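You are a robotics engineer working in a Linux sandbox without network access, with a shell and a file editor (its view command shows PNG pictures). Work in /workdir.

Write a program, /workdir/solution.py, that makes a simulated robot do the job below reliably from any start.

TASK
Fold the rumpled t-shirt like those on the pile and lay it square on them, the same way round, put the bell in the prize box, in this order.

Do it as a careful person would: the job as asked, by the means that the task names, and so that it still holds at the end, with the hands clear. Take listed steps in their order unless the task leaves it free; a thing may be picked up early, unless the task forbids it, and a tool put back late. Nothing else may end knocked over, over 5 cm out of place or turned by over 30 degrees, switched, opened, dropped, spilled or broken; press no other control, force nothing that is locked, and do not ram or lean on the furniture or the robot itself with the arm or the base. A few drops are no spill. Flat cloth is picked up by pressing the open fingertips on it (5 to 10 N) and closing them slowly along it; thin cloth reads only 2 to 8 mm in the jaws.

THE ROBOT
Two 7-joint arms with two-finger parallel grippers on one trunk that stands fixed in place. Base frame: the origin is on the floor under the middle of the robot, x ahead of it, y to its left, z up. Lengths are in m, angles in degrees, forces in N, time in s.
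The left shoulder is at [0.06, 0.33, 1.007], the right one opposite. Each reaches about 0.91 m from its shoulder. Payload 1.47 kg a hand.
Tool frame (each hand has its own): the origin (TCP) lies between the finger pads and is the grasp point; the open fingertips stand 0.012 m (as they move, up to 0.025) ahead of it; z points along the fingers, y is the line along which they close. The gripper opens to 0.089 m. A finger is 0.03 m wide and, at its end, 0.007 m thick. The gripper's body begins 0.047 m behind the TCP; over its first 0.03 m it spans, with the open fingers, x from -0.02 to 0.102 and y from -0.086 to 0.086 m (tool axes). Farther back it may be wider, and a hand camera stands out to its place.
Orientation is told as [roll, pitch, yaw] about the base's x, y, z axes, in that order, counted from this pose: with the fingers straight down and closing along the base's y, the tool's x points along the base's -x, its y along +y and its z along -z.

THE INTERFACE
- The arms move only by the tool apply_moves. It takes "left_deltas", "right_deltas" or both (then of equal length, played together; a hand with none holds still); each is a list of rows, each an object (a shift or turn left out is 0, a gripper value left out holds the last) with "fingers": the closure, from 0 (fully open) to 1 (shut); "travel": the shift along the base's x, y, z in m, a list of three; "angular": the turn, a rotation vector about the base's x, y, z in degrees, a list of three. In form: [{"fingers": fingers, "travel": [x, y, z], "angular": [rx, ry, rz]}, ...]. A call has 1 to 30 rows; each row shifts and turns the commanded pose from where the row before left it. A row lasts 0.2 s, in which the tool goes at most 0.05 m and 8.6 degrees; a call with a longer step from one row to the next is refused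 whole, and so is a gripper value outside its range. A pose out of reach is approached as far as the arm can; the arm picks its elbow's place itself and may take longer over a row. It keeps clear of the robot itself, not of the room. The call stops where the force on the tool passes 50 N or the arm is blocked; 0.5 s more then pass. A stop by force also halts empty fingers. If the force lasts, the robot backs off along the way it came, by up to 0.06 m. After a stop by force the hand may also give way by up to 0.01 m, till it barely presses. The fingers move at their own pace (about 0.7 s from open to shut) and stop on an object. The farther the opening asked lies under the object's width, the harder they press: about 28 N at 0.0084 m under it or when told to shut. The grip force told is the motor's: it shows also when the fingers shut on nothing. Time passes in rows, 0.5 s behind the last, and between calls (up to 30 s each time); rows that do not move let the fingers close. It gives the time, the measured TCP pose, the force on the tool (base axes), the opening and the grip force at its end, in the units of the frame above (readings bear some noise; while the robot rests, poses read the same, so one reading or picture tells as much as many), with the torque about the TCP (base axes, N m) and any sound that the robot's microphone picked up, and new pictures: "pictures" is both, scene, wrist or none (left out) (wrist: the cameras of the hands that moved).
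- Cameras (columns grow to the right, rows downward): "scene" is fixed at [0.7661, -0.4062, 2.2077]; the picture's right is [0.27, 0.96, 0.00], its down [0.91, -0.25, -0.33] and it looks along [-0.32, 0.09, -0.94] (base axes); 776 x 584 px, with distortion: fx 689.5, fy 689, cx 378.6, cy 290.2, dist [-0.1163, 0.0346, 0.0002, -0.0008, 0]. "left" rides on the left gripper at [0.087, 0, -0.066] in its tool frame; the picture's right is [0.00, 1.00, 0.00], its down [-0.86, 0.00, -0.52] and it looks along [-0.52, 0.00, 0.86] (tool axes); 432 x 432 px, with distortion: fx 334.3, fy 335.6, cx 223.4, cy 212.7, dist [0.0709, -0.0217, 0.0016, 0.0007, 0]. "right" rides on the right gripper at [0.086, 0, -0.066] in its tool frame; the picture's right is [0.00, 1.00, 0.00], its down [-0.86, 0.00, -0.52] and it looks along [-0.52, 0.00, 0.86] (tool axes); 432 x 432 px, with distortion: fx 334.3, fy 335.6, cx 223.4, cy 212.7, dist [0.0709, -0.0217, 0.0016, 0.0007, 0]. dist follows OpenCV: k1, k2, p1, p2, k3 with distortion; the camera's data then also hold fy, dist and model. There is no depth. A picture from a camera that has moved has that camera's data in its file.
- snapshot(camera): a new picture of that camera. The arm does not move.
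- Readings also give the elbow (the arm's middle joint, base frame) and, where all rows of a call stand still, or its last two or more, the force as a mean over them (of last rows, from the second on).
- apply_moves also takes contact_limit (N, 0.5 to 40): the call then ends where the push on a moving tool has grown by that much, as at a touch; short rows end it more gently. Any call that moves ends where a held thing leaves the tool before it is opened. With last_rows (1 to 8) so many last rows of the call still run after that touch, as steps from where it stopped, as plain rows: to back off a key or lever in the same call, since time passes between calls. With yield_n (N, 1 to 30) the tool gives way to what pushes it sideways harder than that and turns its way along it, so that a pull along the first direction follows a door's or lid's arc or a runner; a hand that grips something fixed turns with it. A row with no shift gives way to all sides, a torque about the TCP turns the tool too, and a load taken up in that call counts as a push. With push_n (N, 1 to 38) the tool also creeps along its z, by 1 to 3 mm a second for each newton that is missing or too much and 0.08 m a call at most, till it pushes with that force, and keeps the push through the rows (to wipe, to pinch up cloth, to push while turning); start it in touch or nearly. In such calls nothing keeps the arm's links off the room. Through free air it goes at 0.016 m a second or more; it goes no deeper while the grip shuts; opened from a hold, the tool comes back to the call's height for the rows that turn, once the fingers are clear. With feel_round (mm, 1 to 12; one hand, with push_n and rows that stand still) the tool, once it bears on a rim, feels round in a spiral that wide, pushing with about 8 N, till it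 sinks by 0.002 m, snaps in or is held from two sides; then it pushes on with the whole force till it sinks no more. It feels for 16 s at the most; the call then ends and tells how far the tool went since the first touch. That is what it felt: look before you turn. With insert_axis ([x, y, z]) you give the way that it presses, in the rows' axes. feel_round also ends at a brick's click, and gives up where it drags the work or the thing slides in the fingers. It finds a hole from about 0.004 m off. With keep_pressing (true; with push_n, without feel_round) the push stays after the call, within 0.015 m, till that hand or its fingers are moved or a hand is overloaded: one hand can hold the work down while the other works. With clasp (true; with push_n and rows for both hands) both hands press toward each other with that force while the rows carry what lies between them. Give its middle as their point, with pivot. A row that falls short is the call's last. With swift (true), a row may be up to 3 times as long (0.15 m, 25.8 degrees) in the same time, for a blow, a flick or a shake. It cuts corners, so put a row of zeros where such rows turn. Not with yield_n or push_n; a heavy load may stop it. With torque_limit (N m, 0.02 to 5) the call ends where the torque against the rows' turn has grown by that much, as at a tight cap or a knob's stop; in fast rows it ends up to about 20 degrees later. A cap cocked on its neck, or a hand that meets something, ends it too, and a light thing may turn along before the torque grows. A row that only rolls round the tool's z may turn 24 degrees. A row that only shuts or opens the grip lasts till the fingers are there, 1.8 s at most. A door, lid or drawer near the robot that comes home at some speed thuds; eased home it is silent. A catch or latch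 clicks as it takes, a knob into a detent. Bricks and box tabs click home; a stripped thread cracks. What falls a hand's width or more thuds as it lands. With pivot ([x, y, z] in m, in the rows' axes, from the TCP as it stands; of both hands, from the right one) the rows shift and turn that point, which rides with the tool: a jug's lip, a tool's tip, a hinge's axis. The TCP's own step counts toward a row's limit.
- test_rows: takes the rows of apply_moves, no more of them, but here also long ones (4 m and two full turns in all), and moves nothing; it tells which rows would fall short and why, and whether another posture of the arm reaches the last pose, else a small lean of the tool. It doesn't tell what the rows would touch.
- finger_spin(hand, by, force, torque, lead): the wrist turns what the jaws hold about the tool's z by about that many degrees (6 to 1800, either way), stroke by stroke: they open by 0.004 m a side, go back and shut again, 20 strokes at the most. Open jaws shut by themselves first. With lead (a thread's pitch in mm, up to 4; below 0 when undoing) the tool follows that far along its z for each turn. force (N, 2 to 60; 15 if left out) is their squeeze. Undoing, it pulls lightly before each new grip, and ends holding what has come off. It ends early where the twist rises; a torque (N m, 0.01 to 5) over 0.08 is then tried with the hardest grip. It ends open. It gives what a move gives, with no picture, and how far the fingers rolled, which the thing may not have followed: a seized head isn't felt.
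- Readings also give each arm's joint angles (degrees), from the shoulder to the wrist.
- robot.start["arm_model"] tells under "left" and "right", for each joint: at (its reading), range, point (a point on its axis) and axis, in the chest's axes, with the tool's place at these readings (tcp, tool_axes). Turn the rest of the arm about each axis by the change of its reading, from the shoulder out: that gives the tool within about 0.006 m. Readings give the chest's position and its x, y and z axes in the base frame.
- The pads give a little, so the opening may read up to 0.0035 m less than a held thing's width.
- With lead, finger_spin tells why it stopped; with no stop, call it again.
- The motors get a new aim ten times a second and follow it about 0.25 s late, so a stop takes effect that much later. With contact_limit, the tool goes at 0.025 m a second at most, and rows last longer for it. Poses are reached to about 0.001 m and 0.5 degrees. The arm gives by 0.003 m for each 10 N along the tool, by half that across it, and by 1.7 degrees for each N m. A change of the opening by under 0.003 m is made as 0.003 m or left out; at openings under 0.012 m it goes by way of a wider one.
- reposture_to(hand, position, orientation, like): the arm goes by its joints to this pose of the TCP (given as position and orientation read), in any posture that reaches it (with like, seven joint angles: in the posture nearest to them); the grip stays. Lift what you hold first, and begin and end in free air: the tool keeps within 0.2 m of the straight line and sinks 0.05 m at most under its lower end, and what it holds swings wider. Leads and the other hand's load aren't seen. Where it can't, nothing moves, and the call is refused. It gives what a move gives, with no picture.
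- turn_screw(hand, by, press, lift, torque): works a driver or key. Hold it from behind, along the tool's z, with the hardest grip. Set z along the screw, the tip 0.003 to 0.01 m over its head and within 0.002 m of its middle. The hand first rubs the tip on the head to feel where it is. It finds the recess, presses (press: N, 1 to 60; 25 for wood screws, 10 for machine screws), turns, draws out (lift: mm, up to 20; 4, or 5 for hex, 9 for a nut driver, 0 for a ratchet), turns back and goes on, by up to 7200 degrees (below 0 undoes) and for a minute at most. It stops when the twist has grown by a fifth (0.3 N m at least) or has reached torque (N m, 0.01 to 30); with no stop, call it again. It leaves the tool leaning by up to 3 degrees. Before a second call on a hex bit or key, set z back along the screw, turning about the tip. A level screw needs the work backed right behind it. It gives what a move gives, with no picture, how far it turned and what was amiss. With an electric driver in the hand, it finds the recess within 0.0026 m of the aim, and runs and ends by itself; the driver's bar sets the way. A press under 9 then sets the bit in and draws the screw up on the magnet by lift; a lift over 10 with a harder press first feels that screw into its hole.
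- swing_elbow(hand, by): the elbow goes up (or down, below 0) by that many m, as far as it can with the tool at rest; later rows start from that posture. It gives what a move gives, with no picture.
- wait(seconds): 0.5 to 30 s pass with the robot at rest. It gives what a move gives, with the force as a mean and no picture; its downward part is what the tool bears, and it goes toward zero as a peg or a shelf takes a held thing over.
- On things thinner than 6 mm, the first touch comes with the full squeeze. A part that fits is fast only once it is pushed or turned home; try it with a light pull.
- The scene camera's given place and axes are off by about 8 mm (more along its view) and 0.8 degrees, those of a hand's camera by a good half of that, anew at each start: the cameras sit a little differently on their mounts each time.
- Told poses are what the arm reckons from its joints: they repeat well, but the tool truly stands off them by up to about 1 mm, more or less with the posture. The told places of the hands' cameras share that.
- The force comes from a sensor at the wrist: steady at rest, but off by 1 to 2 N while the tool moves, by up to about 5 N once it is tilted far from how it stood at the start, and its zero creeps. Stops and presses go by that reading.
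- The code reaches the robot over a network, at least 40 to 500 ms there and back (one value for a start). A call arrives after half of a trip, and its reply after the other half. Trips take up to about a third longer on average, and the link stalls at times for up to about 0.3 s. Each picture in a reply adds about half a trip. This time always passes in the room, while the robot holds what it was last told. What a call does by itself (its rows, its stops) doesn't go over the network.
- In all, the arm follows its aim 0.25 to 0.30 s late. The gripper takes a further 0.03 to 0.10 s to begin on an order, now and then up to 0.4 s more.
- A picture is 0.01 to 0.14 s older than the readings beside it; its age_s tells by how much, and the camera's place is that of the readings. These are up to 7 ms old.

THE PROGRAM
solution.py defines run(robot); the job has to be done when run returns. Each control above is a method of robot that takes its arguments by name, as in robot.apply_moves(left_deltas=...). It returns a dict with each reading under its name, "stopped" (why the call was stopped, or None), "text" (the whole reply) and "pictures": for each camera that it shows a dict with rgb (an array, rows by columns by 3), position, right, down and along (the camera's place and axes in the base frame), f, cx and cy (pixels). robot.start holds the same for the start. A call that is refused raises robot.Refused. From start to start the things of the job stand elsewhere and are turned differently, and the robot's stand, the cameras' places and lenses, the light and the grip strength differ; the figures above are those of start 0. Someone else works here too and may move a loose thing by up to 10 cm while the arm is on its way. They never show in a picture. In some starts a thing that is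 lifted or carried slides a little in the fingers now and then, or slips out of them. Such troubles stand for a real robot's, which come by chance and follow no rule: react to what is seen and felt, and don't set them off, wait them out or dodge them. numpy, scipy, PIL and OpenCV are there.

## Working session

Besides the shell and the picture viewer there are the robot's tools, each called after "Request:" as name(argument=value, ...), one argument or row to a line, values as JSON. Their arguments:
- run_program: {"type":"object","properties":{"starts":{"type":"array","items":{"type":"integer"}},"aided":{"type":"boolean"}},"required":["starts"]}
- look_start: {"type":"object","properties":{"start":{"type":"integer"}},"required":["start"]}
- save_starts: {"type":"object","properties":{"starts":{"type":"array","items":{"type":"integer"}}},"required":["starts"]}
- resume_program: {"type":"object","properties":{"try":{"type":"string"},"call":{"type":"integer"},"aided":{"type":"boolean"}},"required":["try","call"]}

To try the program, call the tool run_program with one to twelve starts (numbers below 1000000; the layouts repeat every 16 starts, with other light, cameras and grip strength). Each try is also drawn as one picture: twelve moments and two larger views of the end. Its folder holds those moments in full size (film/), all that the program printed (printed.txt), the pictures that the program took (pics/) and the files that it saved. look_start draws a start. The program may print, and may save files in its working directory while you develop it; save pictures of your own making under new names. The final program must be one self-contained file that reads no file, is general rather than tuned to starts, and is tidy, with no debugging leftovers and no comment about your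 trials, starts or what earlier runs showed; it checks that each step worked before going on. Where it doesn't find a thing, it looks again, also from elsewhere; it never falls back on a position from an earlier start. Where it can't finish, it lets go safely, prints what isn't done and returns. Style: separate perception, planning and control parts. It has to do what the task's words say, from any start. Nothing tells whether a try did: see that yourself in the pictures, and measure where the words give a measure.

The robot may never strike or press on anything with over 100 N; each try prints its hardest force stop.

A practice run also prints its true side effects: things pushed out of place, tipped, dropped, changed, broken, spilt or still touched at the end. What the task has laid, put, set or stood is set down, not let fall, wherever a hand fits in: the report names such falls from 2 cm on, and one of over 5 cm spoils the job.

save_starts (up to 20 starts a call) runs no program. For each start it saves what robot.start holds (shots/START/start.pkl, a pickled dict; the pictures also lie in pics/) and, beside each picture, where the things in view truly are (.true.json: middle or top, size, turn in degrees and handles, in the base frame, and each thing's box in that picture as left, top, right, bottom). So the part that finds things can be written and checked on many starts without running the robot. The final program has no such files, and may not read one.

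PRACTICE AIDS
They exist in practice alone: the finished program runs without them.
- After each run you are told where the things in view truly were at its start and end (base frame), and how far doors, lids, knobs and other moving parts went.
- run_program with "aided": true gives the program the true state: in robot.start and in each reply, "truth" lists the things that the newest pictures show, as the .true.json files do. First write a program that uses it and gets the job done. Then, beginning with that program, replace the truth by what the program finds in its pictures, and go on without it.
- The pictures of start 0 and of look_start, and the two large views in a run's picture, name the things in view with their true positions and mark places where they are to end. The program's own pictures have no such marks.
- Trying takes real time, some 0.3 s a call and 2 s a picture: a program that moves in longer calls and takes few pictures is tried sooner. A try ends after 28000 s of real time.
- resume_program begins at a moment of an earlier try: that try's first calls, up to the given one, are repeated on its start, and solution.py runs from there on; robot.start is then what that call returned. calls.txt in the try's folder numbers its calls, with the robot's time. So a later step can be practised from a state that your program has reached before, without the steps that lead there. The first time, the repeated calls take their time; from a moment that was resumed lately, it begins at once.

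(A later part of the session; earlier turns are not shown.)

```bash
cd /workdir/dev; cat src/3_plan.py
```

```text
# ----------------------------------------------------------------------------
# Planning
# ----------------------------------------------------------------------------

TRAVEL_Z = TABLE_Z + 0.17
OUT_OF_REACH = 500.0                 # stands in for the tilt where none would do
PLEAT = 0.018                        # cloth drawn in from either side by a pinch on a fold line
EDGE_BITE = 0.016                    # from the hem or the shoulder to such a pinch
HALF_FOLD_SPANS = (0.08, 0.092)      # between the fingertips at the last pinch, and on the pile
CLOSE_LEAN = 22.0                    # that makes room for hands so close together
GRADUAL_RISE = ((0.0, 0.0), (0.2, 0.4), (0.47, 0.8), (0.74, 1.0))     # shares of the way and of the height
STRAIGHT_RISE = ((0.0, 0.0), (0.0, 0.9), (0.35, 1.0), (0.7, 1.0))
CREASE_ENDS = (0.008, 0.456)         # u of the hands along a taut side fold
COLLAR_BEARING = -45.0               # of a flat shirt that lies handy for folding
GRASP_GAP = 0.004                    # of the fingertips above what the bell stands on
LEFT_AND_RIGHT = np.array([0.5, -0.5])
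DEBUG = {}  # DEV


def raised(pose):
    return np.r_[pose[:2], max(pose[2], TRAVEL_Z), pose[3:]]


def park_pose(hand):
    facing = 65.0 * SIDE[hand]
    return make_pose(SHOULDER[hand] + at_height(0.4 * heading(facing), 0.07), facing)


def nearer_hand(place):
    return "left" if place[1] > 0 else "right"


def look_pose(hand, place, height, turn=0.0):
    """The pose from which the hand's camera looks straight down with the place in view."""
    facing = outward(hand, place)
    radius = np.clip(length(place - SHOULDER[hand][:2]) - 0.12 * height, 0.42, 0.56)
    eye = at_height(SHOULDER[hand][:2] + radius * heading(facing), TABLE_Z + height)
    pose = make_pose(eye, facing + turn, CAMERA_LEAN)
    pose[:3] -= tool_axes(pose) @ CAMERA_IN_HAND
    return pose


def reach_cone(hand, tip):
    """The way from the shoulder to the tip, and the least and greatest angle of the fingers to it."""
    offset = tip - SHOULDER[hand]
    distance, link = length(offset), np.hypot(WRIST_BEHIND, WRIST_ASIDE)
    near, far = ((distance ** 2 + link ** 2 - limit ** 2) / (2 * distance * link) for limit in WRIST_RANGE)
    bend = np.arctan2(WRIST_ASIDE, WRIST_BEHIND)
    least, most = (np.where(cos < 1, bend + np.arccos(np.clip(cos, -1, 1)), 0.0) for cos in (near, far))
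    return unit(offset), least, most


def tilted_into_reach(hand, poses):
    """The poses, tilted as little as their reach asks for, and by how many degrees."""
    way, least, most = reach_cone(hand, poses[..., :3])
    fingers = tool_axes(poses)[..., 2]
    cos = np.sum(fingers * way, axis=-1)
    angle = np.clip(np.arccos(np.clip(cos, -1, 1)), least, most)
    new = way * np.cos(angle)[..., None] + unit(fingers - way * cos[..., None]) * np.sin(angle)[..., None]
    ahead, aside = (np.sum(new[..., :2] * heading(poses[..., 3] + turn), axis=-1) for turn in (0, 90))
    lean, roll = np.degrees([np.arcsin(np.clip(ahead, -1, 1)), np.arctan2(aside, -new[..., 2])])
    tilt = np.degrees(np.arccos(np.clip(np.sum(new * fingers, axis=-1), -1, 1)))
    return make_pose(poses, poses[..., 3], lean, roll), np.where(most > 0, tilt, OUT_OF_REACH)


def leant_into_reach(hand, poses):
    """As tilted_into_reach, but so that the two fingertips stay level."""
    way, least, most = reach_cone(hand, poses[..., None, :3])
    leans = np.arange(-CLOSE_LEAN, 43.0, 2.0)
    fingers = at_height(heading(poses[..., 3:4]) * np.sin(np.radians(leans))[:, None], -np.cos(np.radians(leans)))
    angle = np.arccos(np.clip(np.sum(fingers * way, axis=-1), -1, 1))
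    lacking = np.abs(angle - np.clip(angle, least, most))
    tilt = np.where(lacking > 0, OUT_OF_REACH * (1 + lacking), np.abs(leans - poses[..., 4:5]))
    return make_pose(poses, poses[..., 3], leans[tilt.argmin(axis=-1)]), tilt.min(axis=-1)


def arm_balls(hand, poses):
    """The centres of balls that stand for the hand, its camera, the wrist and the arm."""
    in_hand = np.array([(0, 0, -0.09), (0.06, 0, -0.1), (0, 0, -0.18), (0, 0, -WRIST_BEHIND)])
    axes = tool_axes(poses)
    balls = poses[..., None, :3] + in_hand @ np.swapaxes(axes, -1, -2)
    back, fingers = SHOULDER[hand] - balls[..., -1, :], axes[..., 2]
    wrist = balls[..., -1, :] + WRIST_ASIDE * unit(back - fingers * np.sum(back * fingers, -1, keepdims=True))
    rise = np.sqrt(np.maximum(0.325 ** 2 - length(wrist - SHOULDER[hand]) ** 2 / 4, 0))
    elbow = (wrist + SHOULDER[hand]) / 2 + vector(0, 0, rise)
    forearm = np.linspace(wrist, elbow, 3, endpoint=False, axis=-2)
    upper_arm = np.linspace(elbow, SHOULDER[hand], 3, axis=-2)
    return np.concatenate([balls, forearm, upper_arm], axis=-2).astype(np.float32)


def crowding(left_balls, right_balls):
    """The cost of the two arms coming close to each other."""
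    radii = np.array([0.03, 0.03, 0.042, 0.05, 0.055, 0.05, 0.045, 0.055, 0.06, 0.08], np.float32)
    gaps = length(left_balls[..., :, None, :] - right_balls[..., None, :, :]) - radii[:, None] - radii
    return (np.maximum(0.045 - gaps.min(axis=(-1, -2)), 0) / 0.013) ** 2


def grazing(room, poses):
    """The cost of the fingers or the gripper's body coming near things as high as the pile."""
    half = np.array([(0.015, 0.037, -0.01), (-0.015, 0.037, -0.01), (0, 0.06, -0.04), (0.102, 0.03, -0.066)])
    points = poses[..., None, :3] + np.r_[half, half * [1, -1, 1]] @ np.swapaxes(tool_axes(poses), -1, -2)
    gaps = np.maximum(sample(room.for_hands, points[..., :2]), points[..., 2] - PILE_Z)
    return (np.maximum(0.01 - gaps.min(axis=-1), 0) / 0.004) ** 2


@dataclass
class Style:
    """How the hands are held in one kind of lift."""
    twists: tuple = (0, 180)         # of the camera from the line between the hands; these pinch along it
    lean: float = 0.0                # of the wrists away from each other
    leeway: float = 45.0             # by which the lean may well differ
    splay: float = 0.0               # further lean after the pinch; with None the hands straighten up
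    trail: tuple = (0,)              # tilt of the fingers away from the robot, step by step


SPREADING = Style(twists=(0, 60, 120, 180, 240, 300), splay=None)
CREASING = Style()
STACKING = Style(lean=CLOSE_LEAN, leeway=8.0, splay=5.0, trail=(0, 0, 20, 38, 52, 50, 45, 40, 40))


@dataclass
class Hold:
    """The poses of the hands from the pinch to letting go, for one or many candidates."""
    tracks: dict
    cost: np.ndarray

    def __getitem__(self, index):
        return Hold({hand: track[index] for hand, track in self.tracks.items()}, self.cost[index])


def orient_hand(hand, tips, facing, style, along, room):
    """A hand's poses along tracks of its tips, and what they cost."""
    facing = np.unwrap(facing, period=360)
    facing = facing - 360 * np.round((facing - outward(hand, tips)).mean(axis=-1, keepdims=True) / 360)
    inward = along * SIDE[hand]
    wanted = make_pose(tips, facing, inward * style.lean, np.multiply(style.trail, along))
    pinch, pinch_tilt = leant_into_reach(hand, wanted[:, :1])
    farther = tips[:, 0] + 0.02 * unit(tips[:, 0] - SHOULDER[hand])
    barely_reached = leant_into_reach(hand, make_pose(farther, facing[:, 0]))[1] >= OUT_OF_REACH
    if style.splay is not None:
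        wanted[..., 4] = pinch[..., 4] + inward * style.splay
    carried, tilt = tilted_into_reach(hand, wanted[:, 1:])
    wound = np.abs(facing - outward(hand, tips)).max(axis=-1)
    end, end_axes = carried[:, -1], tool_axes(carried[:, -1])
    camera_low = np.maximum(TABLE_Z + 0.065 - end[:, 2] - end_axes[:, 2] @ CAMERA_IN_HAND, 0) / 0.002
    wrist_low = np.maximum(TABLE_Z + 0.19 - end[:, 2] + end_axes[:, 2, 2] * WRIST_BEHIND, 0) / 0.005
    near_trunk = (np.maximum(0.21 - tips[..., 0].min(axis=-1), 0) / 0.02) ** 2
    cost = ((pinch_tilt[:, 0] / style.leeway) ** 2 + (tilt.max(axis=-1) / 70) ** 2 + (tilt[:, -1] / 35) ** 2
            + (wound / FACING_RANGE) ** 12 + 2.0 * barely_reached + camera_low + wrist_low + near_trunk
            + grazing(room, pinch[:, 0]) + grazing(room, end))
    return np.concatenate([pinch, carried], axis=1), cost


def plan_hold(tips, style, room, extra=0.0, hands=HANDS):
    """The best poses for tracks of fingertips, given as (hand, candidate, step, xyz).

    The extra cost of each candidate is added to that of its poses.
    """
    line = bearing(tips[1] - tips[0]) if len(hands) == 2 else outward(*hands, *tips)
    options = {hand: [] for hand in hands}
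    for (hand, track), twist in itertools.product(zip(hands, tips), style.twists):
        along = np.cos(np.radians(twist))
        poses, cost = orient_hand(hand, track, line + twist, style, along, room)
        options[hand].append((poses, cost + 0.3 * (1 - along ** 2), arm_balls(hand, poses)))
    pairings = list(itertools.product(*options.values()))
    costs = np.array([sum(option[1] for option in pairing) for pairing in pairings])
    if len(hands) == 2:
        costs += [crowding(one[2], other[2]).max(axis=-1) for one, other in pairings]
    best, each = costs.argmin(axis=0), np.arange(costs.shape[1])
    return Hold({hand: np.array([pairing[i][0] for pairing in pairings])[best, each]
                 for i, hand in enumerate(hands)}, costs.min(axis=0) + extra)


def covering_points(corners, spacing=0.04):
    """Points along an outline, and along a smaller copy inside it."""
    corners = np.asarray(corners, float)
    rim = np.concatenate([np.linspace(a, b, int(length(b - a) / spacing) + 1, endpoint=False)
                          for a, b in zip(corners, np.roll(corners, -1, axis=0))])
    return np.r_[rim, (rim[::2] + rim.mean(axis=0)) / 2]


def cramping(room, sites, corners):
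    """The cost of an outline, laid at each site, coming near things or the table's edge."""
    gaps = sample(room.for_cloth, sites[:, None].to_world(covering_points(corners)))
    return (np.maximum(0.025 - gaps.min(axis=-1), 0) / 0.02) ** 3


def likely_sites(cost_of, grips, angles, count):
    """For each angle, so many sites that cost little and have each set of grips in reach; and their costs."""
    places = np.mgrid[0.24:0.9:0.02, -0.6:0.7:0.02].reshape(2, -1).T
    origins, costs = [], []
    for angle in angles:
        sites = Frame(places, np.full(len(places), angle))
        cost = cost_of(sites)
        best = np.argsort(cost + sum(straining(sites.to_world(each[:, None])) for each in grips))[:count]
        origins.append(places[best])
        costs.append(cost[best])
    return Frame(np.concatenate(origins), np.repeat(angles, count)), np.concatenate(costs)


def straining(places):
    """A rough cost of reaching one or two places, whichever hand takes which."""
    return np.min([sum((length(place - SHOULDER[hand][:2]) / 0.75) ** 10 for hand, place in zip(hands, places))
                   for hands in itertools.permutations(HANDS, len(places))], axis=0)


def off_middle(sites, uv):
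    """A slight cost that keeps the work where both hands reach it easily."""
    return (length(sites.to_world(uv) - [0.5, 0.0]) / 0.3) ** 2


def part_way(start, end, share):
    """The places of the hands on their way. Two turn about their middle without crossing the arms."""
    before, after = start - start.mean(axis=0), end - end.mean(axis=0)
    own_side = np.array([[90.0], [-90.0]])[:len(start)]
    first, last = wrap(bearing(before) - own_side), wrap(bearing(after) - own_side)
    radius = length(before) + share * (length(after) - length(before))
    middle = (start + share * (end - start)).mean(axis=0)
    return middle + radius[..., None] * heading(own_side + first + share * (last - first))


def at_span(places, span):
    """The places of the hands, moved toward or from their middle until they are so far apart."""
    middle = np.mean(places, axis=0)
    return middle + unit(places - middle) * span / 2


def table_landing(hang, drag):
    """The way down for cloth that hangs so far below the hands, as (back from its end, z)."""
    return [(hang + drag, TABLE_Z + hang + 0.02), (0.045, TABLE_Z + 0.04), (0.0, TABLE_Z + 0.012)]


def laying_tracks(grips, ends, way, landing, level=TABLE_Z, rise=GRADUAL_RISE):
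    """Fingertip places that lift cloth at the grips and lay it down trailing behind the hands.

    Grips and ends are given as (hand, candidate, xy), the result as (hand, candidate, step, xyz).
    """
    down = [at_height(ends - back * way, z) for back, z in landing]
    up = [at_height(part_way(grips, down[0][..., :2], share), level + lifted * (landing[0][1] - level))
          for share, lifted in rise]
    return np.stack(up + down, axis=-2)


def cheapest(holds):
    return min((hold[hold.cost.argmin()] for hold in holds), key=lambda hold: hold.cost)


def turned_from(wanted):
    return lambda sites: np.abs(wrap(sites.angle - wanted)) / 45


def plan_lay(grips, ends, outline, drawback, room, level=TABLE_Z):
    """Hang the shirt from one or two grips and lay it on free table.

    The ends are the grips' places in the outline that it will have. The drawback
    tells how unhandy each site is for the step that follows.
    """
    grips, ends, outline = (np.array(points, float) for points in (grips, ends, outline))
    way, line = ends[0] - outline.mean(axis=0), unit(ends[-1] - ends[0])
    way = unit(way - line * (way @ line))
    landing = table_landing(((ends[0] - outline) @ way).max(), 0.065)

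    def cost_of(sites):
        gap = sample(room.for_hands, sites.to_world(ends[:, None] + 0.02 * way)).min(axis=0)
        return (cramping(room, sites, outline) + (np.maximum(0.075 - gap, 0) / 0.015) ** 2
                + off_middle(sites, outline.mean(axis=0)))

    def hold(hands, order):
        tracks = laying_tracks(grips[::order, None], sites.to_world(ends[::order, None]),
                               heading(sites.angle + bearing(way)), landing, level)
        tracks[:, :, :-2] = at_span(tracks[:, :, :-2], length(grips[-1] - grips[0]))
        return plan_hold(tracks, SPREADING, room, cost, hands)

    sites, cost = likely_sites(cost_of, [ends], np.arange(-180.0, 180.0, 15.0), 60)
    cost += drawback(sites)
    if len(grips) == 1:
        return cheapest(hold([hand], 1) for hand in HANDS)
    return cheapest(hold(HANDS, order) for order in (1, -1))


def plan_by_one_end(grip, room, level=TABLE_Z):
    strand = [(0.02, 0.1), (-0.48, 0.14), (-0.56, 0.0), (-0.48, -0.14), (0.02, -0.1)]
    return plan_lay([grip], [(0, 0)], strand, turned_from(-90), room, level)


def plan_off_pile(view, pile, room, attempt):
    """Take a badly laid shirt off the pile: by a part on the table if there is one, else from the top."""
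    cloth = garment_near(view, pile.frame.origin)
    on_table = depth_inside(cloth & ~grown(pile.board_mask(), 0.025))
    if on_table.max() > 0.012 and attempt % 2 == 0:
        return plan_by_one_end(cell_places(on_table == on_table.max())[0], room)
    spot = [(0.0, 0.0), (0.07, 0.06), (0.07, -0.06), (-0.07, 0.06), (-0.07, -0.06)][attempt % 5]
    return plan_by_one_end(pile.frame.to_world(spot), room, PILE_Z + 0.008)


def plan_by_two_ends(shirt, tips, room):
    grips = sorted((shirt.bite(tip, 0.022) for tip in tips), key=lambda grip: -grip[1])
    drape = [(0.02, 0.28), (-0.1, 0.26), (-0.37, 0.17), (-0.37, -0.17), (-0.1, -0.26), (0.02, -0.28)]
    return plan_lay(grips, [(0, 0.265), (0, -0.265)], drape, turned_from(0), room)


def plan_by_hem(shirt, room):
    def drawback(sites):
        lines = [sites.to_world(vector((0.0, 0.47), side * STRIP_WIDTH / 2)[::order, None])
                 for side in (1, -1) for order in (1, -1)]
        lifts = [np.stack([at_height(line, TABLE_Z + up) for up in (0.0, 0.1)], axis=-2) for line in lines]
        return turned_from(COLLAR_BEARING)(sites) + np.min([plan_hold(lift, CREASING, room).cost for lift in lifts], 0)

    frame = Frame(shirt.hem.mean(axis=0), bearing(shirt.hem[1] - shirt.hem[0]) + 90)
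    lower = shirt.points[frame.to_local(shirt.points)[:, 0] < 0.1]
    grips = [shirt.bite(lower[(frame.to_local(lower) @ (-1, side)).argmax()], 0.03) for side in (1, -1)]
    return plan_lay(grips, [(0.015, 0.16), (0.015, -0.16)], SHIRT_OUTLINE, drawback, room)


def first_crease_grips(shirt, side):
    """Where to pinch a flat shirt for a side fold: at the hem and at the shoulder."""
    hem_v = shirt.side_line(side, 0.05, 0.2)(0.03) - side * (BODY_HALF_WIDTH - STRIP_WIDTHS[0] / 2)
    return crease_grips(shirt, hem_v, shirt.collar_v() + side * STRIP_WIDTHS[1] / 2)


def second_crease_grips(shirt):
    side = -shirt.folded[0]
    fold = shirt.side_line(-side, 0.03, 0.42)
    return crease_grips(shirt, *fold(CREASE_ENDS) + side * STRIP_WIDTHS)


def crease_grips(shirt, hem_v, shoulder_v):
    return shirt.frame.to_world([(shirt.ends_at(hem_v)[0] + EDGE_BITE, hem_v),
                                 (shirt.ends_at(shoulder_v)[1] - EDGE_BITE, shoulder_v)])


def half_fold_grips(shirt):
    """Where to pinch the strip for the last fold, which leaves the hem hidden under the shoulders."""
    u = (shirt.ends_at(0.0)[0] + shirt.local[:, 0].max()) / 2 - 0.005
    middle = (shirt.side_line(1, 0.03, 0.42) + shirt.side_line(-1, 0.03, 0.42)) / 2
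    across = Frame(np.array([u, middle(u)]), np.degrees(middle[1]))
    return shirt.frame.to_world(across.to_world(vector(0, LEFT_AND_RIGHT * HALF_FOLD_SPANS[0])))


def plan_second_crease(grips, out, room):
    """Lift the open side by its fold line until the flap hangs free, and lay it back taut."""
    steps = [(0.0, 0.0, 0.0), (0.135 + PLEAT, 0.155, 0.02), (0.035 + PLEAT, 0.031, 0.025), (PLEAT, 0.009, 0.025)]
    tips = [at_height(at_span(grips, length(grips[1] - grips[0])[:, None] + stretch) - inward * out, TABLE_Z + up)
            for inward, up, stretch in steps]
    return plan_hold(np.stack(tips, axis=-2), CREASING, room)


def plan_half_fold(grips, piles, size, room):
    """Lift the strip by its middle, hang its ends over the pile's far edge and draw the fold to the near one."""
    far = size[0] - 0.012
    ends = vector(size[0] / 2 - far, LEFT_AND_RIGHT * HALF_FOLD_SPANS[1])
    landing = np.array([(far + 0.035, 0.26), (far + 0.02, 0.215), (far - 0.08, 0.185), (0.045, 0.048), (0.0, 0.02)])
    tracks = laying_tracks(grips, piles.to_world(ends[:, None]), -heading(piles.angle), landing + (0, PILE_Z),
                           rise=STRAIGHT_RISE)
    return plan_hold(tracks, STACKING, room)


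def plan_pile_shift(pile):
    """How far along y the pile has to slide for both hands to work over it, with some reach to spare."""
    side = np.sign(pile.frame.origin[1])
    shifts = -side * np.r_[0, np.arange(0.04, 0.7, 0.02)]
    piles = Frame(pile.frame.origin + vector(0.01, shifts + 0.02 * side), pile.frame.angle + 0 * shifts)
    grips = vector(0.5, LEFT_AND_RIGHT[:, None] * HALF_FOLD_SPANS[0])
    cost = plan_half_fold(grips, piles, pile.size, Room(np.ones(GRID_SHAPE, bool))).cost
    return shifts[np.argmin(cost + 10.0 * np.abs(shifts) + 0.3 * (shifts != 0))]


def plan_first_crease(shirt, side, pile, room):
    """Fold one side under, laying the shirt where the later folds can be made too."""
    slid = vector(0, plan_pile_shift(pile))
    board = pile.board.to_world(rectangle(pile.board_size))
    room_left = Room(room.free & ~hull_of(cell_mask(board) | cell_mask(board + slid)))
    half = STRIP_WIDTH / 2
    spread = np.r_[SHIRT_HALF[:7] * [1, -side], [(0.48, side * half), (0, side * half)]]
    folds = [vector(CREASE_ENDS, side * (half - PLEAT)), vector(CREASE_ENDS, -side * half),
             vector(0.23, LEFT_AND_RIGHT * HALF_FOLD_SPANS[0])]

    def cost_of(sites):
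        gap = sample(room.for_hands, sites.to_world(folds[0][:, None] + (0, side * 0.04))).min(axis=0)
        return (cramping(room, sites, spread) + cramping(room_left, sites, rectangle((0.49, 0.22)) + [0.24, 0])
                + (np.maximum(0.05 - gap, 0) / 0.012) ** 2 + 0.5 * off_middle(sites, (0.24, 0)))

    sites, cost = likely_sites(cost_of, folds, np.arange(-90.0, 91.0, 10.0), 100)
    ends, second, last = (sites.to_world(places[:, None]) for places in folds)
    way = heading(sites.angle + side * 90)
    piles = Frame(pile.frame.origin + slid + 0 * sites.origin, pile.frame.angle + 0 * sites.angle)
    c0 = cost  # DEV
    cost = cost + np.min([plan_second_crease(second[::order], -way, room).cost for order in (1, -1)], axis=0)
    c2 = cost - c0  # DEV
    cost = cost + plan_half_fold(last, piles, pile.size, room_left).cost
    grips = first_crease_grips(shirt, side)[:, None]
    tracks = [laying_tracks(grips[::order], ends[::order], way, table_landing(0.34, 0.035)) for order in (1, -1)]
    hs = [plan_hold(each, CREASING, room, cost) for each in tracks]; h = min(hs, key=lambda h: h.cost.min()); b = h.cost.argmin(); DEBUG[side] = dict(total=h.cost[b], site=sites[b], slid=slid, costs=[c0[b], h.cost[b] - cost[b], c2[b], (cost - c0 - c2)[b]], holds=(h[b], cheapest(plan_second_crease(second[::o, b:b + 1], -way[b:b + 1], room) for o in (1, -1)), plan_half_fold(last[:, b:b + 1], piles[b:b + 1], pile.size, room_left)[0])); return h[b]  # DEV
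    return cheapest(plan_hold(each, CREASING, room, cost) for each in tracks)


def next_step(shirt, done):
    """What to do with the shirt as it lies, given the steps that led to this.

    Each hanging lets other corners drop out: one end shows a second, two ends
    show the sleeves, and the sleeves show the hem, by which it hangs flat.
    """
    last = done[-1] if done else None
    lately = list(itertools.takewhile(lambda step: step != "by one end", reversed(done)))
    folds = len(shirt.folded) if shirt.face_up and shirt.match > 0.87 else 0
    choices = [("stack", folds == 2 and last in ("second side", "stack") and shirt.is_even_strip()),
               ("second side", folds == 1 and last in ("first side", "second side")),
               ("first side", shirt.lies_flat() and shirt.face_up),
               ("by one end", shirt.lies_flat()),
               ("by the hem", shirt.hem is not None),
               ("by the sleeves", last == "by two ends" and shirt.sleeve_tips() is not None),
               ("by two ends", last == "by one end" or shirt.area > 0.115)]
    return next((step for step, fits in choices if fits and lately.count(step) < 3), "by one end")


def plan_slide(pile, shift):
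    """A hand, and its poses before and after pushing the board's edge with the open fingertips."""
    hand = nearer_hand(pile.board.origin)
    facing = wrap(2 * pile.board.angle) / 2 - 90 * np.sign(shift)
    touch = pile.board.origin + (pile.board_size[1] / 2 + 0.013) * heading(facing)
    tips = np.array([touch + 0.015 * heading(facing), touch + (0, shift / 4), touch + (0, shift),
                     touch + (0, shift) + 0.025 * heading(facing)])
    poses, _ = leant_into_reach(hand, make_pose(at_height(tips, TABLE_Z + 0.006), facing, -10.0))
    poses[:, :3] += tip_setback(FULL_OPENING) * tool_axes(poses)[:, :, 2]
    return hand, poses


def plan_bell_grasp(hand, view, bell, boards):
    """The grasp whose fingers come down beside the dome, clear of its lever, the box and the boards' edges."""
    on_board = sample(signed_depth(boards), bell[None])[0] > -0.004
    in_the_way = (3.0 * grown(opened(view.at(RIM_Z).blue(), 0.006), 0.004) + 1.0 * bell_colours(view)[1]
                  + 3.0 * (not on_board) * grown(boards, 0.005))
    turns, shifts = np.mgrid[-100:101:5, -0.006:0.007:0.003].reshape(2, -1)
    grasps = Frame(bell + shifts[:, None] * heading(outward(hand, bell) + turns), outward(hand, bell) + turns)
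    finger = covering_points(rectangle((0.032, 0.022)) + [0, BELL_RADIUS + 0.014], 0.004)
    blocked = sample(in_the_way, grasps[:, None].to_world(np.r_[finger, -finger])).mean(axis=1)
    best = grasps[np.argmin(blocked + np.abs(turns) / 3000 + 10 * np.abs(shifts))]
    return make_pose(at_height(best.origin, (BOARD_Z if on_board else TABLE_Z) + GRASP_GAP), best.angle)


def plan_box_place(hand, view, box):
    """The pose over the box's floor farthest from its walls and contents, the fingers across the box."""
    frame, size = box
    room = depth_inside(cell_mask(frame.to_world(rectangle(size))) & ~view.red())
    place = cell_places(room > room.max() - 0.003).mean(axis=0)
    facing = outward(hand, place) + wrap(2 * (frame.angle - outward(hand, place))) / 2
    return make_pose(at_height(place, BOARD_Z), facing)
```

```bash
cd /workdir/dev; cat src/4_ctrl.py src/9_dev.py exp/v1.py; cat rv.py lib.py
```

```text
# ----------------------------------------------------------------------------
# Control
# ----------------------------------------------------------------------------

# The longest shift and turn of a row.
SWIFT, BRISK, STEADY, GENTLE, CREEP = (0.1, 20.0), (0.045, 8.0), (0.032, 7.0), (0.022, 5.0), (0.008, 3.0)
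NATURAL_JOINTS = [-60, -20, 0, 110, 0, 90, 0]
STILL = {"travel": [0.0, 0.0, 0.0]}


def closure(opening):
    return float(np.clip(1 - opening / FULL_OPENING, 0, 1))


def poses_between(hand, start, end, round_shoulder, count=24):
    """Closely spaced poses within reach, on a straight line or on an arc that keeps off the shoulder."""
    poses = np.linspace(start, end, count)
    if round_shoulder:
        ends = np.array([start[:2], end[:2]]) - SHOULDER[hand][:2]
        radii, angles = np.linspace(*length(ends), count), np.linspace(*bearing(ends), count)
        poses[:, :2] = SHOULDER[hand][:2] + radii[:, None] * heading(angles)
    poses[1:], _ = tilted_into_reach(hand, poses[1:])
    return poses


def steps_along(poses):
    """The shifts of the TCP and the turns that lead from each pose to the next."""
    axes = tool_axes(poses)
    turns = Rotation.from_matrix(axes[1:] @ axes[:-1].transpose(0, 2, 1))
    return np.diff(poses[:, :3] - TIP_AHEAD * axes[:, :, 2], axis=0), turns.as_rotvec(degrees=True)


def rows_through(tracks, pace, round_shoulder=False):
    """Rows that take the hands through their poses in step with each other."""
    rows = {hand: [] for hand in tracks}
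    for leg in range(len(next(iter(tracks.values()))) - 1):
        fine = {hand: poses_between(hand, *track[leg:leg + 2], round_shoulder) for hand, track in tracks.items()}
        needed = np.max([length(steps) / longest for poses in fine.values()
                         for steps, longest in zip(steps_along(poses), pace)], axis=0)
        spent = np.r_[0, np.cumsum(needed + 1e-6)]
        marks = np.linspace(0, spent[-1], int(spent[-1]) + 2)
        for hand, poses in fine.items():
            shifts, turns = steps_along(vector(*(np.interp(marks, spent, column) for column in poses.T)))
            rows[hand] += [{"travel": s.tolist(), "angular": t.tolist()} for s, t in zip(shifts, turns)]
    return rows


class Arms:
    """Moves the hands by poses, and raises Trouble where a move does not arrive."""

    def __init__(self, robot):
        self.robot = robot
        self.readings = robot.start

    def pose(self, hand):
        turned = Rotation.from_euler("xyz", self.readings[hand + "_orientation"], degrees=True)
        axes = turned.as_matrix() * [-1, 1, -1]
        tip = self.readings[hand + "_position"] + TIP_AHEAD * axes[:, 2]
        facing, roll, lean = Rotation.from_matrix(axes * [1, -1, -1]).as_euler("ZXY", degrees=True)
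        wound = outward(hand, tip) + SIDE[hand] * self.readings[hand + "_joint angles"][6]
        return make_pose(tip, wound + wrap(facing - wound), -lean, roll)

    def opening(self, hand):
        return self.readings[hand + "_width"]

    def call(self, name, **arguments):
        try:
            self.readings = getattr(self.robot, name)(**arguments)
        except self.robot.Refused as refusal:
            raise Trouble(f"a move was refused ({refusal})") from refusal
        return self.readings["stopped"]

    def play(self, rows, **options):
        """Play any number of rows; returns why they were stopped, or None."""
        for first in range(0, len(next(iter(rows.values()))), 30):
            deltas = {hand + "_deltas": part[first:first + 30] for hand, part in rows.items()}
            stopped = self.call("apply_moves", **deltas, **options)
            if stopped:
                return stopped
        return None

    def rows(self, tracks, pace):
        return rows_through({hand: [self.pose(hand), *track] for hand, track in tracks.items()},
                            pace, round_shoulder=pace is SWIFT)

    def move(self, tracks, pace, opening=None, rest=0):
        rows = {hand: part + [STILL] * rest for hand, part in self.rows(tracks, pace).items()}
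        if opening is not None:
            for part in rows.values():
                part[0]["fingers"] = closure(opening)
        stopped = self.play(rows, **({"swift": True} if pace is SWIFT else {}))
        if stopped:
            raise Trouble(f"a move was stopped ({stopped})")
        for hand, track in tracks.items():
            if length(self.pose(hand)[:3] - track[-1][:3]) > 0.015:
                raise Trouble(f"the {hand} hand fell short of its aim")

    def feel(self, targets, force):
        """Move slowly until the push has grown by the force; returns whether it has."""
        rows = self.rows({hand: [pose] for hand, pose in targets.items()}, (0.005, 3.0))
        return bool(self.play(rows, contact_limit=force))

    def set_opening(self, hands, opening):
        self.play({hand: [{"fingers": closure(opening)}] for hand in hands})

    def travel(self, targets, opening=None):
        """Go to poses through free air, above all that stands on the table."""
        self.move({hand: [raised(self.pose(hand)), raised(pose)] for hand, pose in targets.items()},
                  SWIFT, opening)

    def park(self, hands=HANDS):
        """Withdraw the hands in turn, since one that reaches across may be under the other arm."""
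        for hand in sorted(hands, key=lambda each: -SIDE[each] * self.pose(each)[1]):
            if not self.is_parked(hand):
                self.withdraw(hand)
        if not all(map(self.is_parked, hands)):
            raise Trouble("an arm could not be withdrawn")

    def withdraw(self, hand):
        try:
            self.travel({hand: park_pose(hand)})
        except Trouble as trouble:
            print(f"Withdrawing the {hand} arm by its joints: {trouble}.")
        if abs(self.readings[hand + "_joint angles"][2]) > 20 or not self.is_parked(hand):
            self.reposture(hand, park_pose(hand))

    def is_parked(self, hand):
        return length(self.pose(hand)[:3] - park_pose(hand)[:3]) < 0.02

    def make_way(self, hand):
        self.park([other for other in HANDS if other != hand])

    def reposture(self, hand, pose):
        """Go to a pose by the joints, with the elbow upright."""
        axes = tool_axes(pose)
        try:
            self.call("reposture_to", hand=hand, position=(pose[:3] - TIP_AHEAD * axes[:, 2]).tolist(),
                      orientation=Rotation.from_matrix(axes * [-1, 1, -1]).as_euler("xyz", degrees=True).tolist(),
                      like=NATURAL_JOINTS)
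        except Trouble as trouble:
            print(f"The {hand} arm keeps its posture: {trouble}.")

    def picture(self, camera):
        return self.robot.snapshot(camera=camera)["pictures"][camera]


def shifted(pose, xy=(0.0, 0.0), up=0.0, along_fingers=0.0):
    return np.r_[pose[:3] + [*xy, up] + along_fingers * tool_axes(pose)[:, 2], pose[3:]]


def check_cloth_held(arms, hands):
    for hand in hands:
        if arms.opening(hand) < 0.001:
            raise Trouble(f"the {hand} hand holds no cloth")


def pinch(arms, poses, opening, draw):
    """Press the open fingertips on the cloth and shut them, drawing the hands aside meanwhile."""
    touching = {hand: shifted(pose, up=0.015 * abs(np.sin(np.radians(pose[4]))), along_fingers=tip_setback(opening))
                for hand, pose in poses.items()}
    arms.travel({hand: shifted(pose, along_fingers=-0.05) for hand, pose in touching.items()}, opening)
    arms.move({hand: [shifted(pose, along_fingers=gap) for gap in (-0.05, -0.012)]
               for hand, pose in touching.items()}, BRISK)
    shutting = [{"travel": [draw[0] / 5, draw[1] / 5, 0.0], "angular": [0.0, 0.0, 0.1 * (-1) ** i],
                 "fingers": closure(opening * (4 - i) / 5)} for i in range(5)]
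    arms.play({hand: [STILL] * 4 + shutting + [STILL] for hand in poses}, push_n=7)
    check_cloth_held(arms, poses)


def pull_taut(arms, tracks):
    """Part the hands until the cloth between them pulls; returns the tracks, spaced to match."""
    def spaced(poses, span):
        poses = np.array(poses)
        return dict(zip(HANDS, np.concatenate([at_span(poses[..., :3], span), poses[..., 3:]], axis=-1)))

    def span():
        return length(arms.pose("left")[:3] - arms.pose("right")[:3])

    arms.feel(spaced([arms.pose(hand) for hand in HANDS], min(span() + 0.1, 0.57)), 2.0)
    return spaced([tracks[hand] for hand in HANDS], span() - 0.01)


def lift_and_lay(arms, hold, opening, taut=False, draw=(0.0, 0.0), pace=STEADY):
    """Carry out a hold: pinch, lift, lay down, and let go with a stroke that flattens the pleat.

    Once the cloth is on its way, it is laid down as planned even if a hand loses it.
    """
    def part(steps):
        return {hand: track[steps] for hand, track in hold.tracks.items()}

    pinch(arms, part(0), opening, draw)
    arms.move(part(slice(1, 2)), STEADY)
    check_cloth_held(arms, hold.tracks)
    down = part(slice(2, None))
    if len(next(iter(hold.tracks.values()))) > 5:
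        arms.move(part(slice(2, 5)), STEADY, rest=2)
        down = part(slice(5, None))
    if taut:
        down = pull_taut(arms, down)
    arms.move(down, pace)
    check_cloth_held(arms, down)
    arms.set_opening(down, 0.028)
    arms.move({hand: [shifted(end, 0.04 * unit(end[:2] - before[:2]), 0.017)]
               for hand, (*_, before, end) in down.items()}, GENTLE)
    arms.park(list(down))


def let_go(arms):
    """Lower whatever the hands hold until it lies, then open and withdraw them."""
    holding = [hand for hand in HANDS if arms.readings[hand + "_gripper_force"] > 5 and arms.opening(hand) > 0.001]
    try:
        if holding:
            poses = {hand: arms.pose(hand) for hand in holding}
            for z, options in ((PILE_Z + 0.05, {}), (TABLE_Z + 0.012, {"contact_limit": 4})):
                lowered = {hand: [shifted(pose, up=min(z - pose[2], 0))] for hand, pose in poses.items()}
                arms.play(arms.rows(lowered, STEADY), **options)
        arms.set_opening(HANDS, 0.06)
        arms.park()
    except Trouble as trouble:
        print(f"While letting go: {trouble}.")


def slide_board(arms, pile, shift):
    hand, poses = plan_slide(pile, shift)
    arms.travel({hand: poses[0]}, FULL_OPENING)
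    arms.move({hand: [shifted(poses[0], up=0.03)]}, STEADY)
    if arms.feel({hand: poses[0]}, 8):
        raise Trouble("the fingers met something beside the pile's board")
    arms.move({hand: poses[1:]}, CREEP)


def hover(arms, hand, grasp):
    arms.travel({hand: grasp})
    arms.move({hand: [shifted(grasp, up=0.045)]}, STEADY)


def pick_up(arms, hand, grasp):
    """Grip the bell from just above it; returns how far it reaches below the fingertips."""
    arms.set_opening([hand], 0.076)
    touched = arms.feel({hand: grasp}, 4)
    if arms.pose(hand)[2] > grasp[2] + 0.02:
        raise Trouble("the fingers came down on something beside the bell")
    arms.play({hand: [{"fingers": closure(opening), "travel": [0.0, 0.0, 0.0015 * touched]}
                      for opening in (0.058, 0.05, 0.044, 0.02)]})
    if not 0.03 < arms.opening(hand) < 0.056:
        raise Trouble("the bell is not between the fingers")
    return arms.pose(hand)[2] - grasp[2] + GRASP_GAP


def carry(arms, hand, place, hang):
    """Carry the bell just over the box's rim, and lower it until it meets something."""
    for pose in (arms.pose(hand), place):
        arms.move({hand: [shifted(pose, up=RIM_Z + 0.013 + hang - pose[2])]}, GENTLE)
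        if arms.opening(hand) < 0.03:
            raise Trouble("the bell slipped out")
    arms.feel({hand: place}, 3)


def set_down(arms, hand, place, hang):
    """Stand the bell on the box's floor, or back where it was if something is in the way."""
    taken_at = arms.pose(hand)
    carry(arms, hand, place, hang)
    if arms.pose(hand)[2] - hang > RIM_Z - 0.008:
        carry(arms, hand, taken_at, hang)
    arms.set_opening([hand], arms.opening(hand) + 0.014)
    arms.move({hand: [shifted(arms.pose(hand), up=0.07)]}, GENTLE)


# ---- development only: logging wrapper
import time as _time, traceback as _tb, pickle as _pk, builtins as _bi


def print(*a):
    with open("log.txt", "a") as f:
        f.write(" ".join(str(x) for x in a) + "\n")


class _Logged:
    def __init__(self, robot):
        self._r, self.start, self.Refused, self.n = robot, robot.start, robot.Refused, 0
        self.truth = {}

    def __getattr__(self, name):
        def f(**kw):
            t = _time.time(); self.n += 1
            try:
                r = getattr(self._r, name)(**kw)
            except self.Refused as e:
                print(f"  [{self.n}] {name} REFUSED {e}"); raise
            who = ">".join(fr.name for fr in _tb.extract_stack()[-7:-1] if fr.name not in ("call", "play", "f", "run", "_run", "<module>"))
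            if "left_position" in r and name != "snapshot":
                A = Arms(self); A.readings = r
                hs = [h for h in HANDS if h + "_deltas" in kw or kw.get("hand") == h] or HANDS
                print(f"  [{self.n}] {who} t={r['time_s']:.0f} rt={_time.time()-t:.0f}", *[f"| {h[0]} {np.round(A.pose(h)[:3],3).tolist()} {np.round(A.pose(h)[3:]).astype(int).tolist()} w={r[h+'_width']*1000:.1f} F={np.round(r[h+'_force'],1).tolist()} q={np.round(r[h+'_joint angles']).astype(int).tolist()}".replace(", ", ",") for h in hs], r.get("stopped") or "")
            else:
                print(f"  [{self.n}] {name} {kw.get('camera','')}")
            for l in r["text"].split("\n"):
                if l and not l.startswith(("time_s", "left_", "right_", "chest", "stopped", "left joints", "right joints", "pictures", "taken", "every row", "stops so far")):
                    print("      >>", l[:260])
            for t in r.get("truth") or []:
                self.truth[t["name"]] = t
                if t["name"] == "yellow t-shirt" and name == "snapshot":
                    print("      TRUTH", {k: v for k, v in t.items() if k not in ("name", "box", "centre")})
            return r
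        return f


_run = run


def run(robot):
    t = _time.time()
    try:
        _run(_Logged(robot))
    except Exception:
        print(_tb.format_exc()); _bi.print(_tb.format_exc()[-600:])
    print("END real", round(_time.time() - t))


_plain = run
def run(robot):
    global STRIP_WIDTHS, STRIP_WIDTH, HALF_FOLD_SPANS, lies_square, MOST_SHIRT_STEPS, MOST_STACKINGS
    H = {0:(.58,.052),1:(.767,.396),2:(.654,.045),4:(.6,.616),6:(.673,.083),7:(.786,.292),9:(.672,.492),10:(.659,.442),11:(.694,.368),13:(.661,.381),14:(.774,.467),15:(.676,.445)}
    c = [t["centre"][:2] for t in robot.start["truth"] if t["name"] == "yellow t-shirt"][0]
    L = min(H, key=lambda k: length(np.subtract(H[k], c)))
    V = {"A": ((.21, .19), 5.0, (.086, .1)), "B": ((.216, .18), 1.0, (.08, .094)), "C": ((.212, .186), 3.0, (.08, .1))}
    k = {0:"B",2:"C",6:"A",11:"B",9:"C",1:"B",4:"A",7:"C",10:"A",13:"A",14:"B",15:"C"}[L]
    def use(k):
        global STRIP_WIDTHS, STRIP_WIDTH, HALF_FOLD_SPANS
        w, STACKING.splay, HALF_FOLD_SPANS = V[k]; STRIP_WIDTHS = np.array(w); STRIP_WIDTH = STRIP_WIDTHS.mean(); print(" VAR", k)
    use(k); real = lies_square; seen = []
    def lies_square(view, pile):
        seen.append(real(view, pile)); use("BCA"["ABC".index(k)]); return len(seen) > 2
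    MOST_SHIRT_STEPS, MOST_STACKINGS = 16, 2
    _plain(robot)
# rv.py RUN [h] [first] [starts...]: per start, the view on which each step was decided + short log
exec(open('/workdir/dev/lib.py').read())
import re
run=sys.argv[1]; h=int(sys.argv[2]) if len(sys.argv)>2 else 220; first=int(sys.argv[3]) if len(sys.argv)>3 else 1
rows=[]
for d in sorted(glob.glob(f'/workdir/runs/{run}_*'),key=lambda d:int(d.split('start')[1])):
    n=d.split('start')[1]
    if sys.argv[4:] and n not in sys.argv[4:]: continue
    L=open(d+'/log.txt').read().split('\n')
    P=[f for f in sorted(glob.glob(d+'/pics/*.png'),key=lambda f:int(os.path.basename(f).split('_')[0])) if '/000_' not in f]; k=-1
    out=[]; F=[]
    for l in L:
        if '] snapshot' in l: k+=1
        if l.startswith(('STEP','VERDICT')):
            m=re.match(r'STEP (.*) match (\S+)',l); t=''.join(w[0] for w in m[1].split())+':'+m[2][1:4] if m else '<'+l[8:150]+'>'
            out.append(t); F.append((P[k],t[:9]))
        elif l and not l.startswith(' '):
            t='<'+l.replace('Trying again: ','')[:90]+'>'
            if t not in out[-3:]: out.append(t)
    T=re.findall(r' t=(\d+)',' '.join(L))
    print(n,f'(L{int(n)%16})',' '.join(out),'sim',T[-1])
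    ims=[]
    for f,t in F[first:][:1900//h]:
        v=TopView(load(f),TABLE_Z+.008,'scene' not in f); g=v.garments()
        c=min((cell_places(m).mean(0) for m in g),key=lambda c:length(c-v.eye[:2]-[.07,0])) if g else v.eye[:2]
        ims.append(label(cv2.resize(crop(img(v),c,.34),(h,h),interpolation=cv2.INTER_AREA)[...,::-1].copy(),f's{n} '+os.path.basename(f)[:5]+' '+t))
    if ims: rows.append(np.hstack(ims))
W=max(r.shape[1] for r in rows); cv2.imwrite('/tmp/m.png',np.vstack([np.pad(r,((0,0),(0,W-r.shape[1]),(0,0))) for r in rows]))
import glob,sys,os
sys.path.insert(0,'/workdir/dev')
for _f in sorted(glob.glob('/workdir/dev/src/[1-5]_*.py')): exec(compile(open(_f).read(),_f,'exec'))
from util import *
def pics(d,cam): return sorted(f for f in glob.glob(f'{d}/pics/*_{cam}.png') if '/000_' not in f)
def img(v): return np.clip(v.rgb*110*v.seen[...,None],0,255).astype(np.uint8)
def px(xy): return tuple(int(round(a)) for a in ((np.asarray(xy)[:2]-GRID_ORIGIN)/CELL)[::-1])
def crop(im,c,h):
    x,y=px(c); n=int(h/CELL); im=np.pad(im,((n,n),(n,n),(0,0))); return im[y:y+2*n,x:x+2*n][::-1,::-1].copy()
def outline(im,m,col):
    cv2.drawContours(im,cv2.findContours(m.astype(np.uint8),cv2.RETR_LIST,cv2.CHAIN_APPROX_NONE)[0],-1,col,1); return im
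def poly(im,p,col,closed=True): cv2.polylines(im,[np.array([px(q) for q in p])],closed,col,1); return im
def dot(im,p,col,r=2): cv2.circle(im,px(p),r,col,-1 if r<4 else 1); return im
def label(im,t): cv2.putText(im,t,(2,10),0,.35,(255,255,255),1); return im
np.set_printoptions(precision=3,suppress=True,linewidth=170)
import re
def steps(run):
    """(start, picture file, step name) for every decision of a run"""
    for d in sorted(glob.glob(f'/workdir/runs/{run}_*'),key=lambda d:int(d.split('start')[1])):
        P=[f for f in sorted(glob.glob(d+'/pics/*.png'),key=lambda f:int(os.path.basename(f).split('_')[0])) if '/000_' not in f]; k=-1
        for l in open(d+'/log.txt'):
            if '] snapshot' in l: k+=1
            if l.startswith('STEP'): yield int(d.split('start')[1]),P[k],l
def shirt_of(f,l):
    v=TopView(load(f),TABLE_Z+.008); o=np.array(re.search(r'\[ *(\S+) +(\S+) *\] (\S+)',l).groups(),float); c=Frame(o[:2],o[2]).to_world((.24,0))
    return v,Shirt(v,min(v.garments(),key=lambda m:length(cell_places(m).mean(0)-c)))
def why(H):
    out=''
    for h,t in sorted(H.tracks.items()):
        out+=f"      {h[0]} "+' '.join(f'({p[0]:.2f},{p[1]:.2f};{p[3]-outward(h,p):.0f},{p[4]:.0f},{p[5]:.0f})' for p in t[[0,min(4,len(t)-3),-1]])
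    if len(H.tracks)==2:
        R=np.array([0.03,0.03,0.042,0.05,0.055,0.05,0.045,0.055,0.06,0.08]); a,b=(arm_balls(h,H.tracks[h]) for h in HANDS)
        g=length(a[:,:,None]-b[:,None])-R[:,None]-R
        out+='  gaps '+' '.join(f'{x.min()*1000:.0f}:{x.argmin()//10}{x.argmin()%10}' for x in g)
    return out+f' c={H.cost:.1f}'
```

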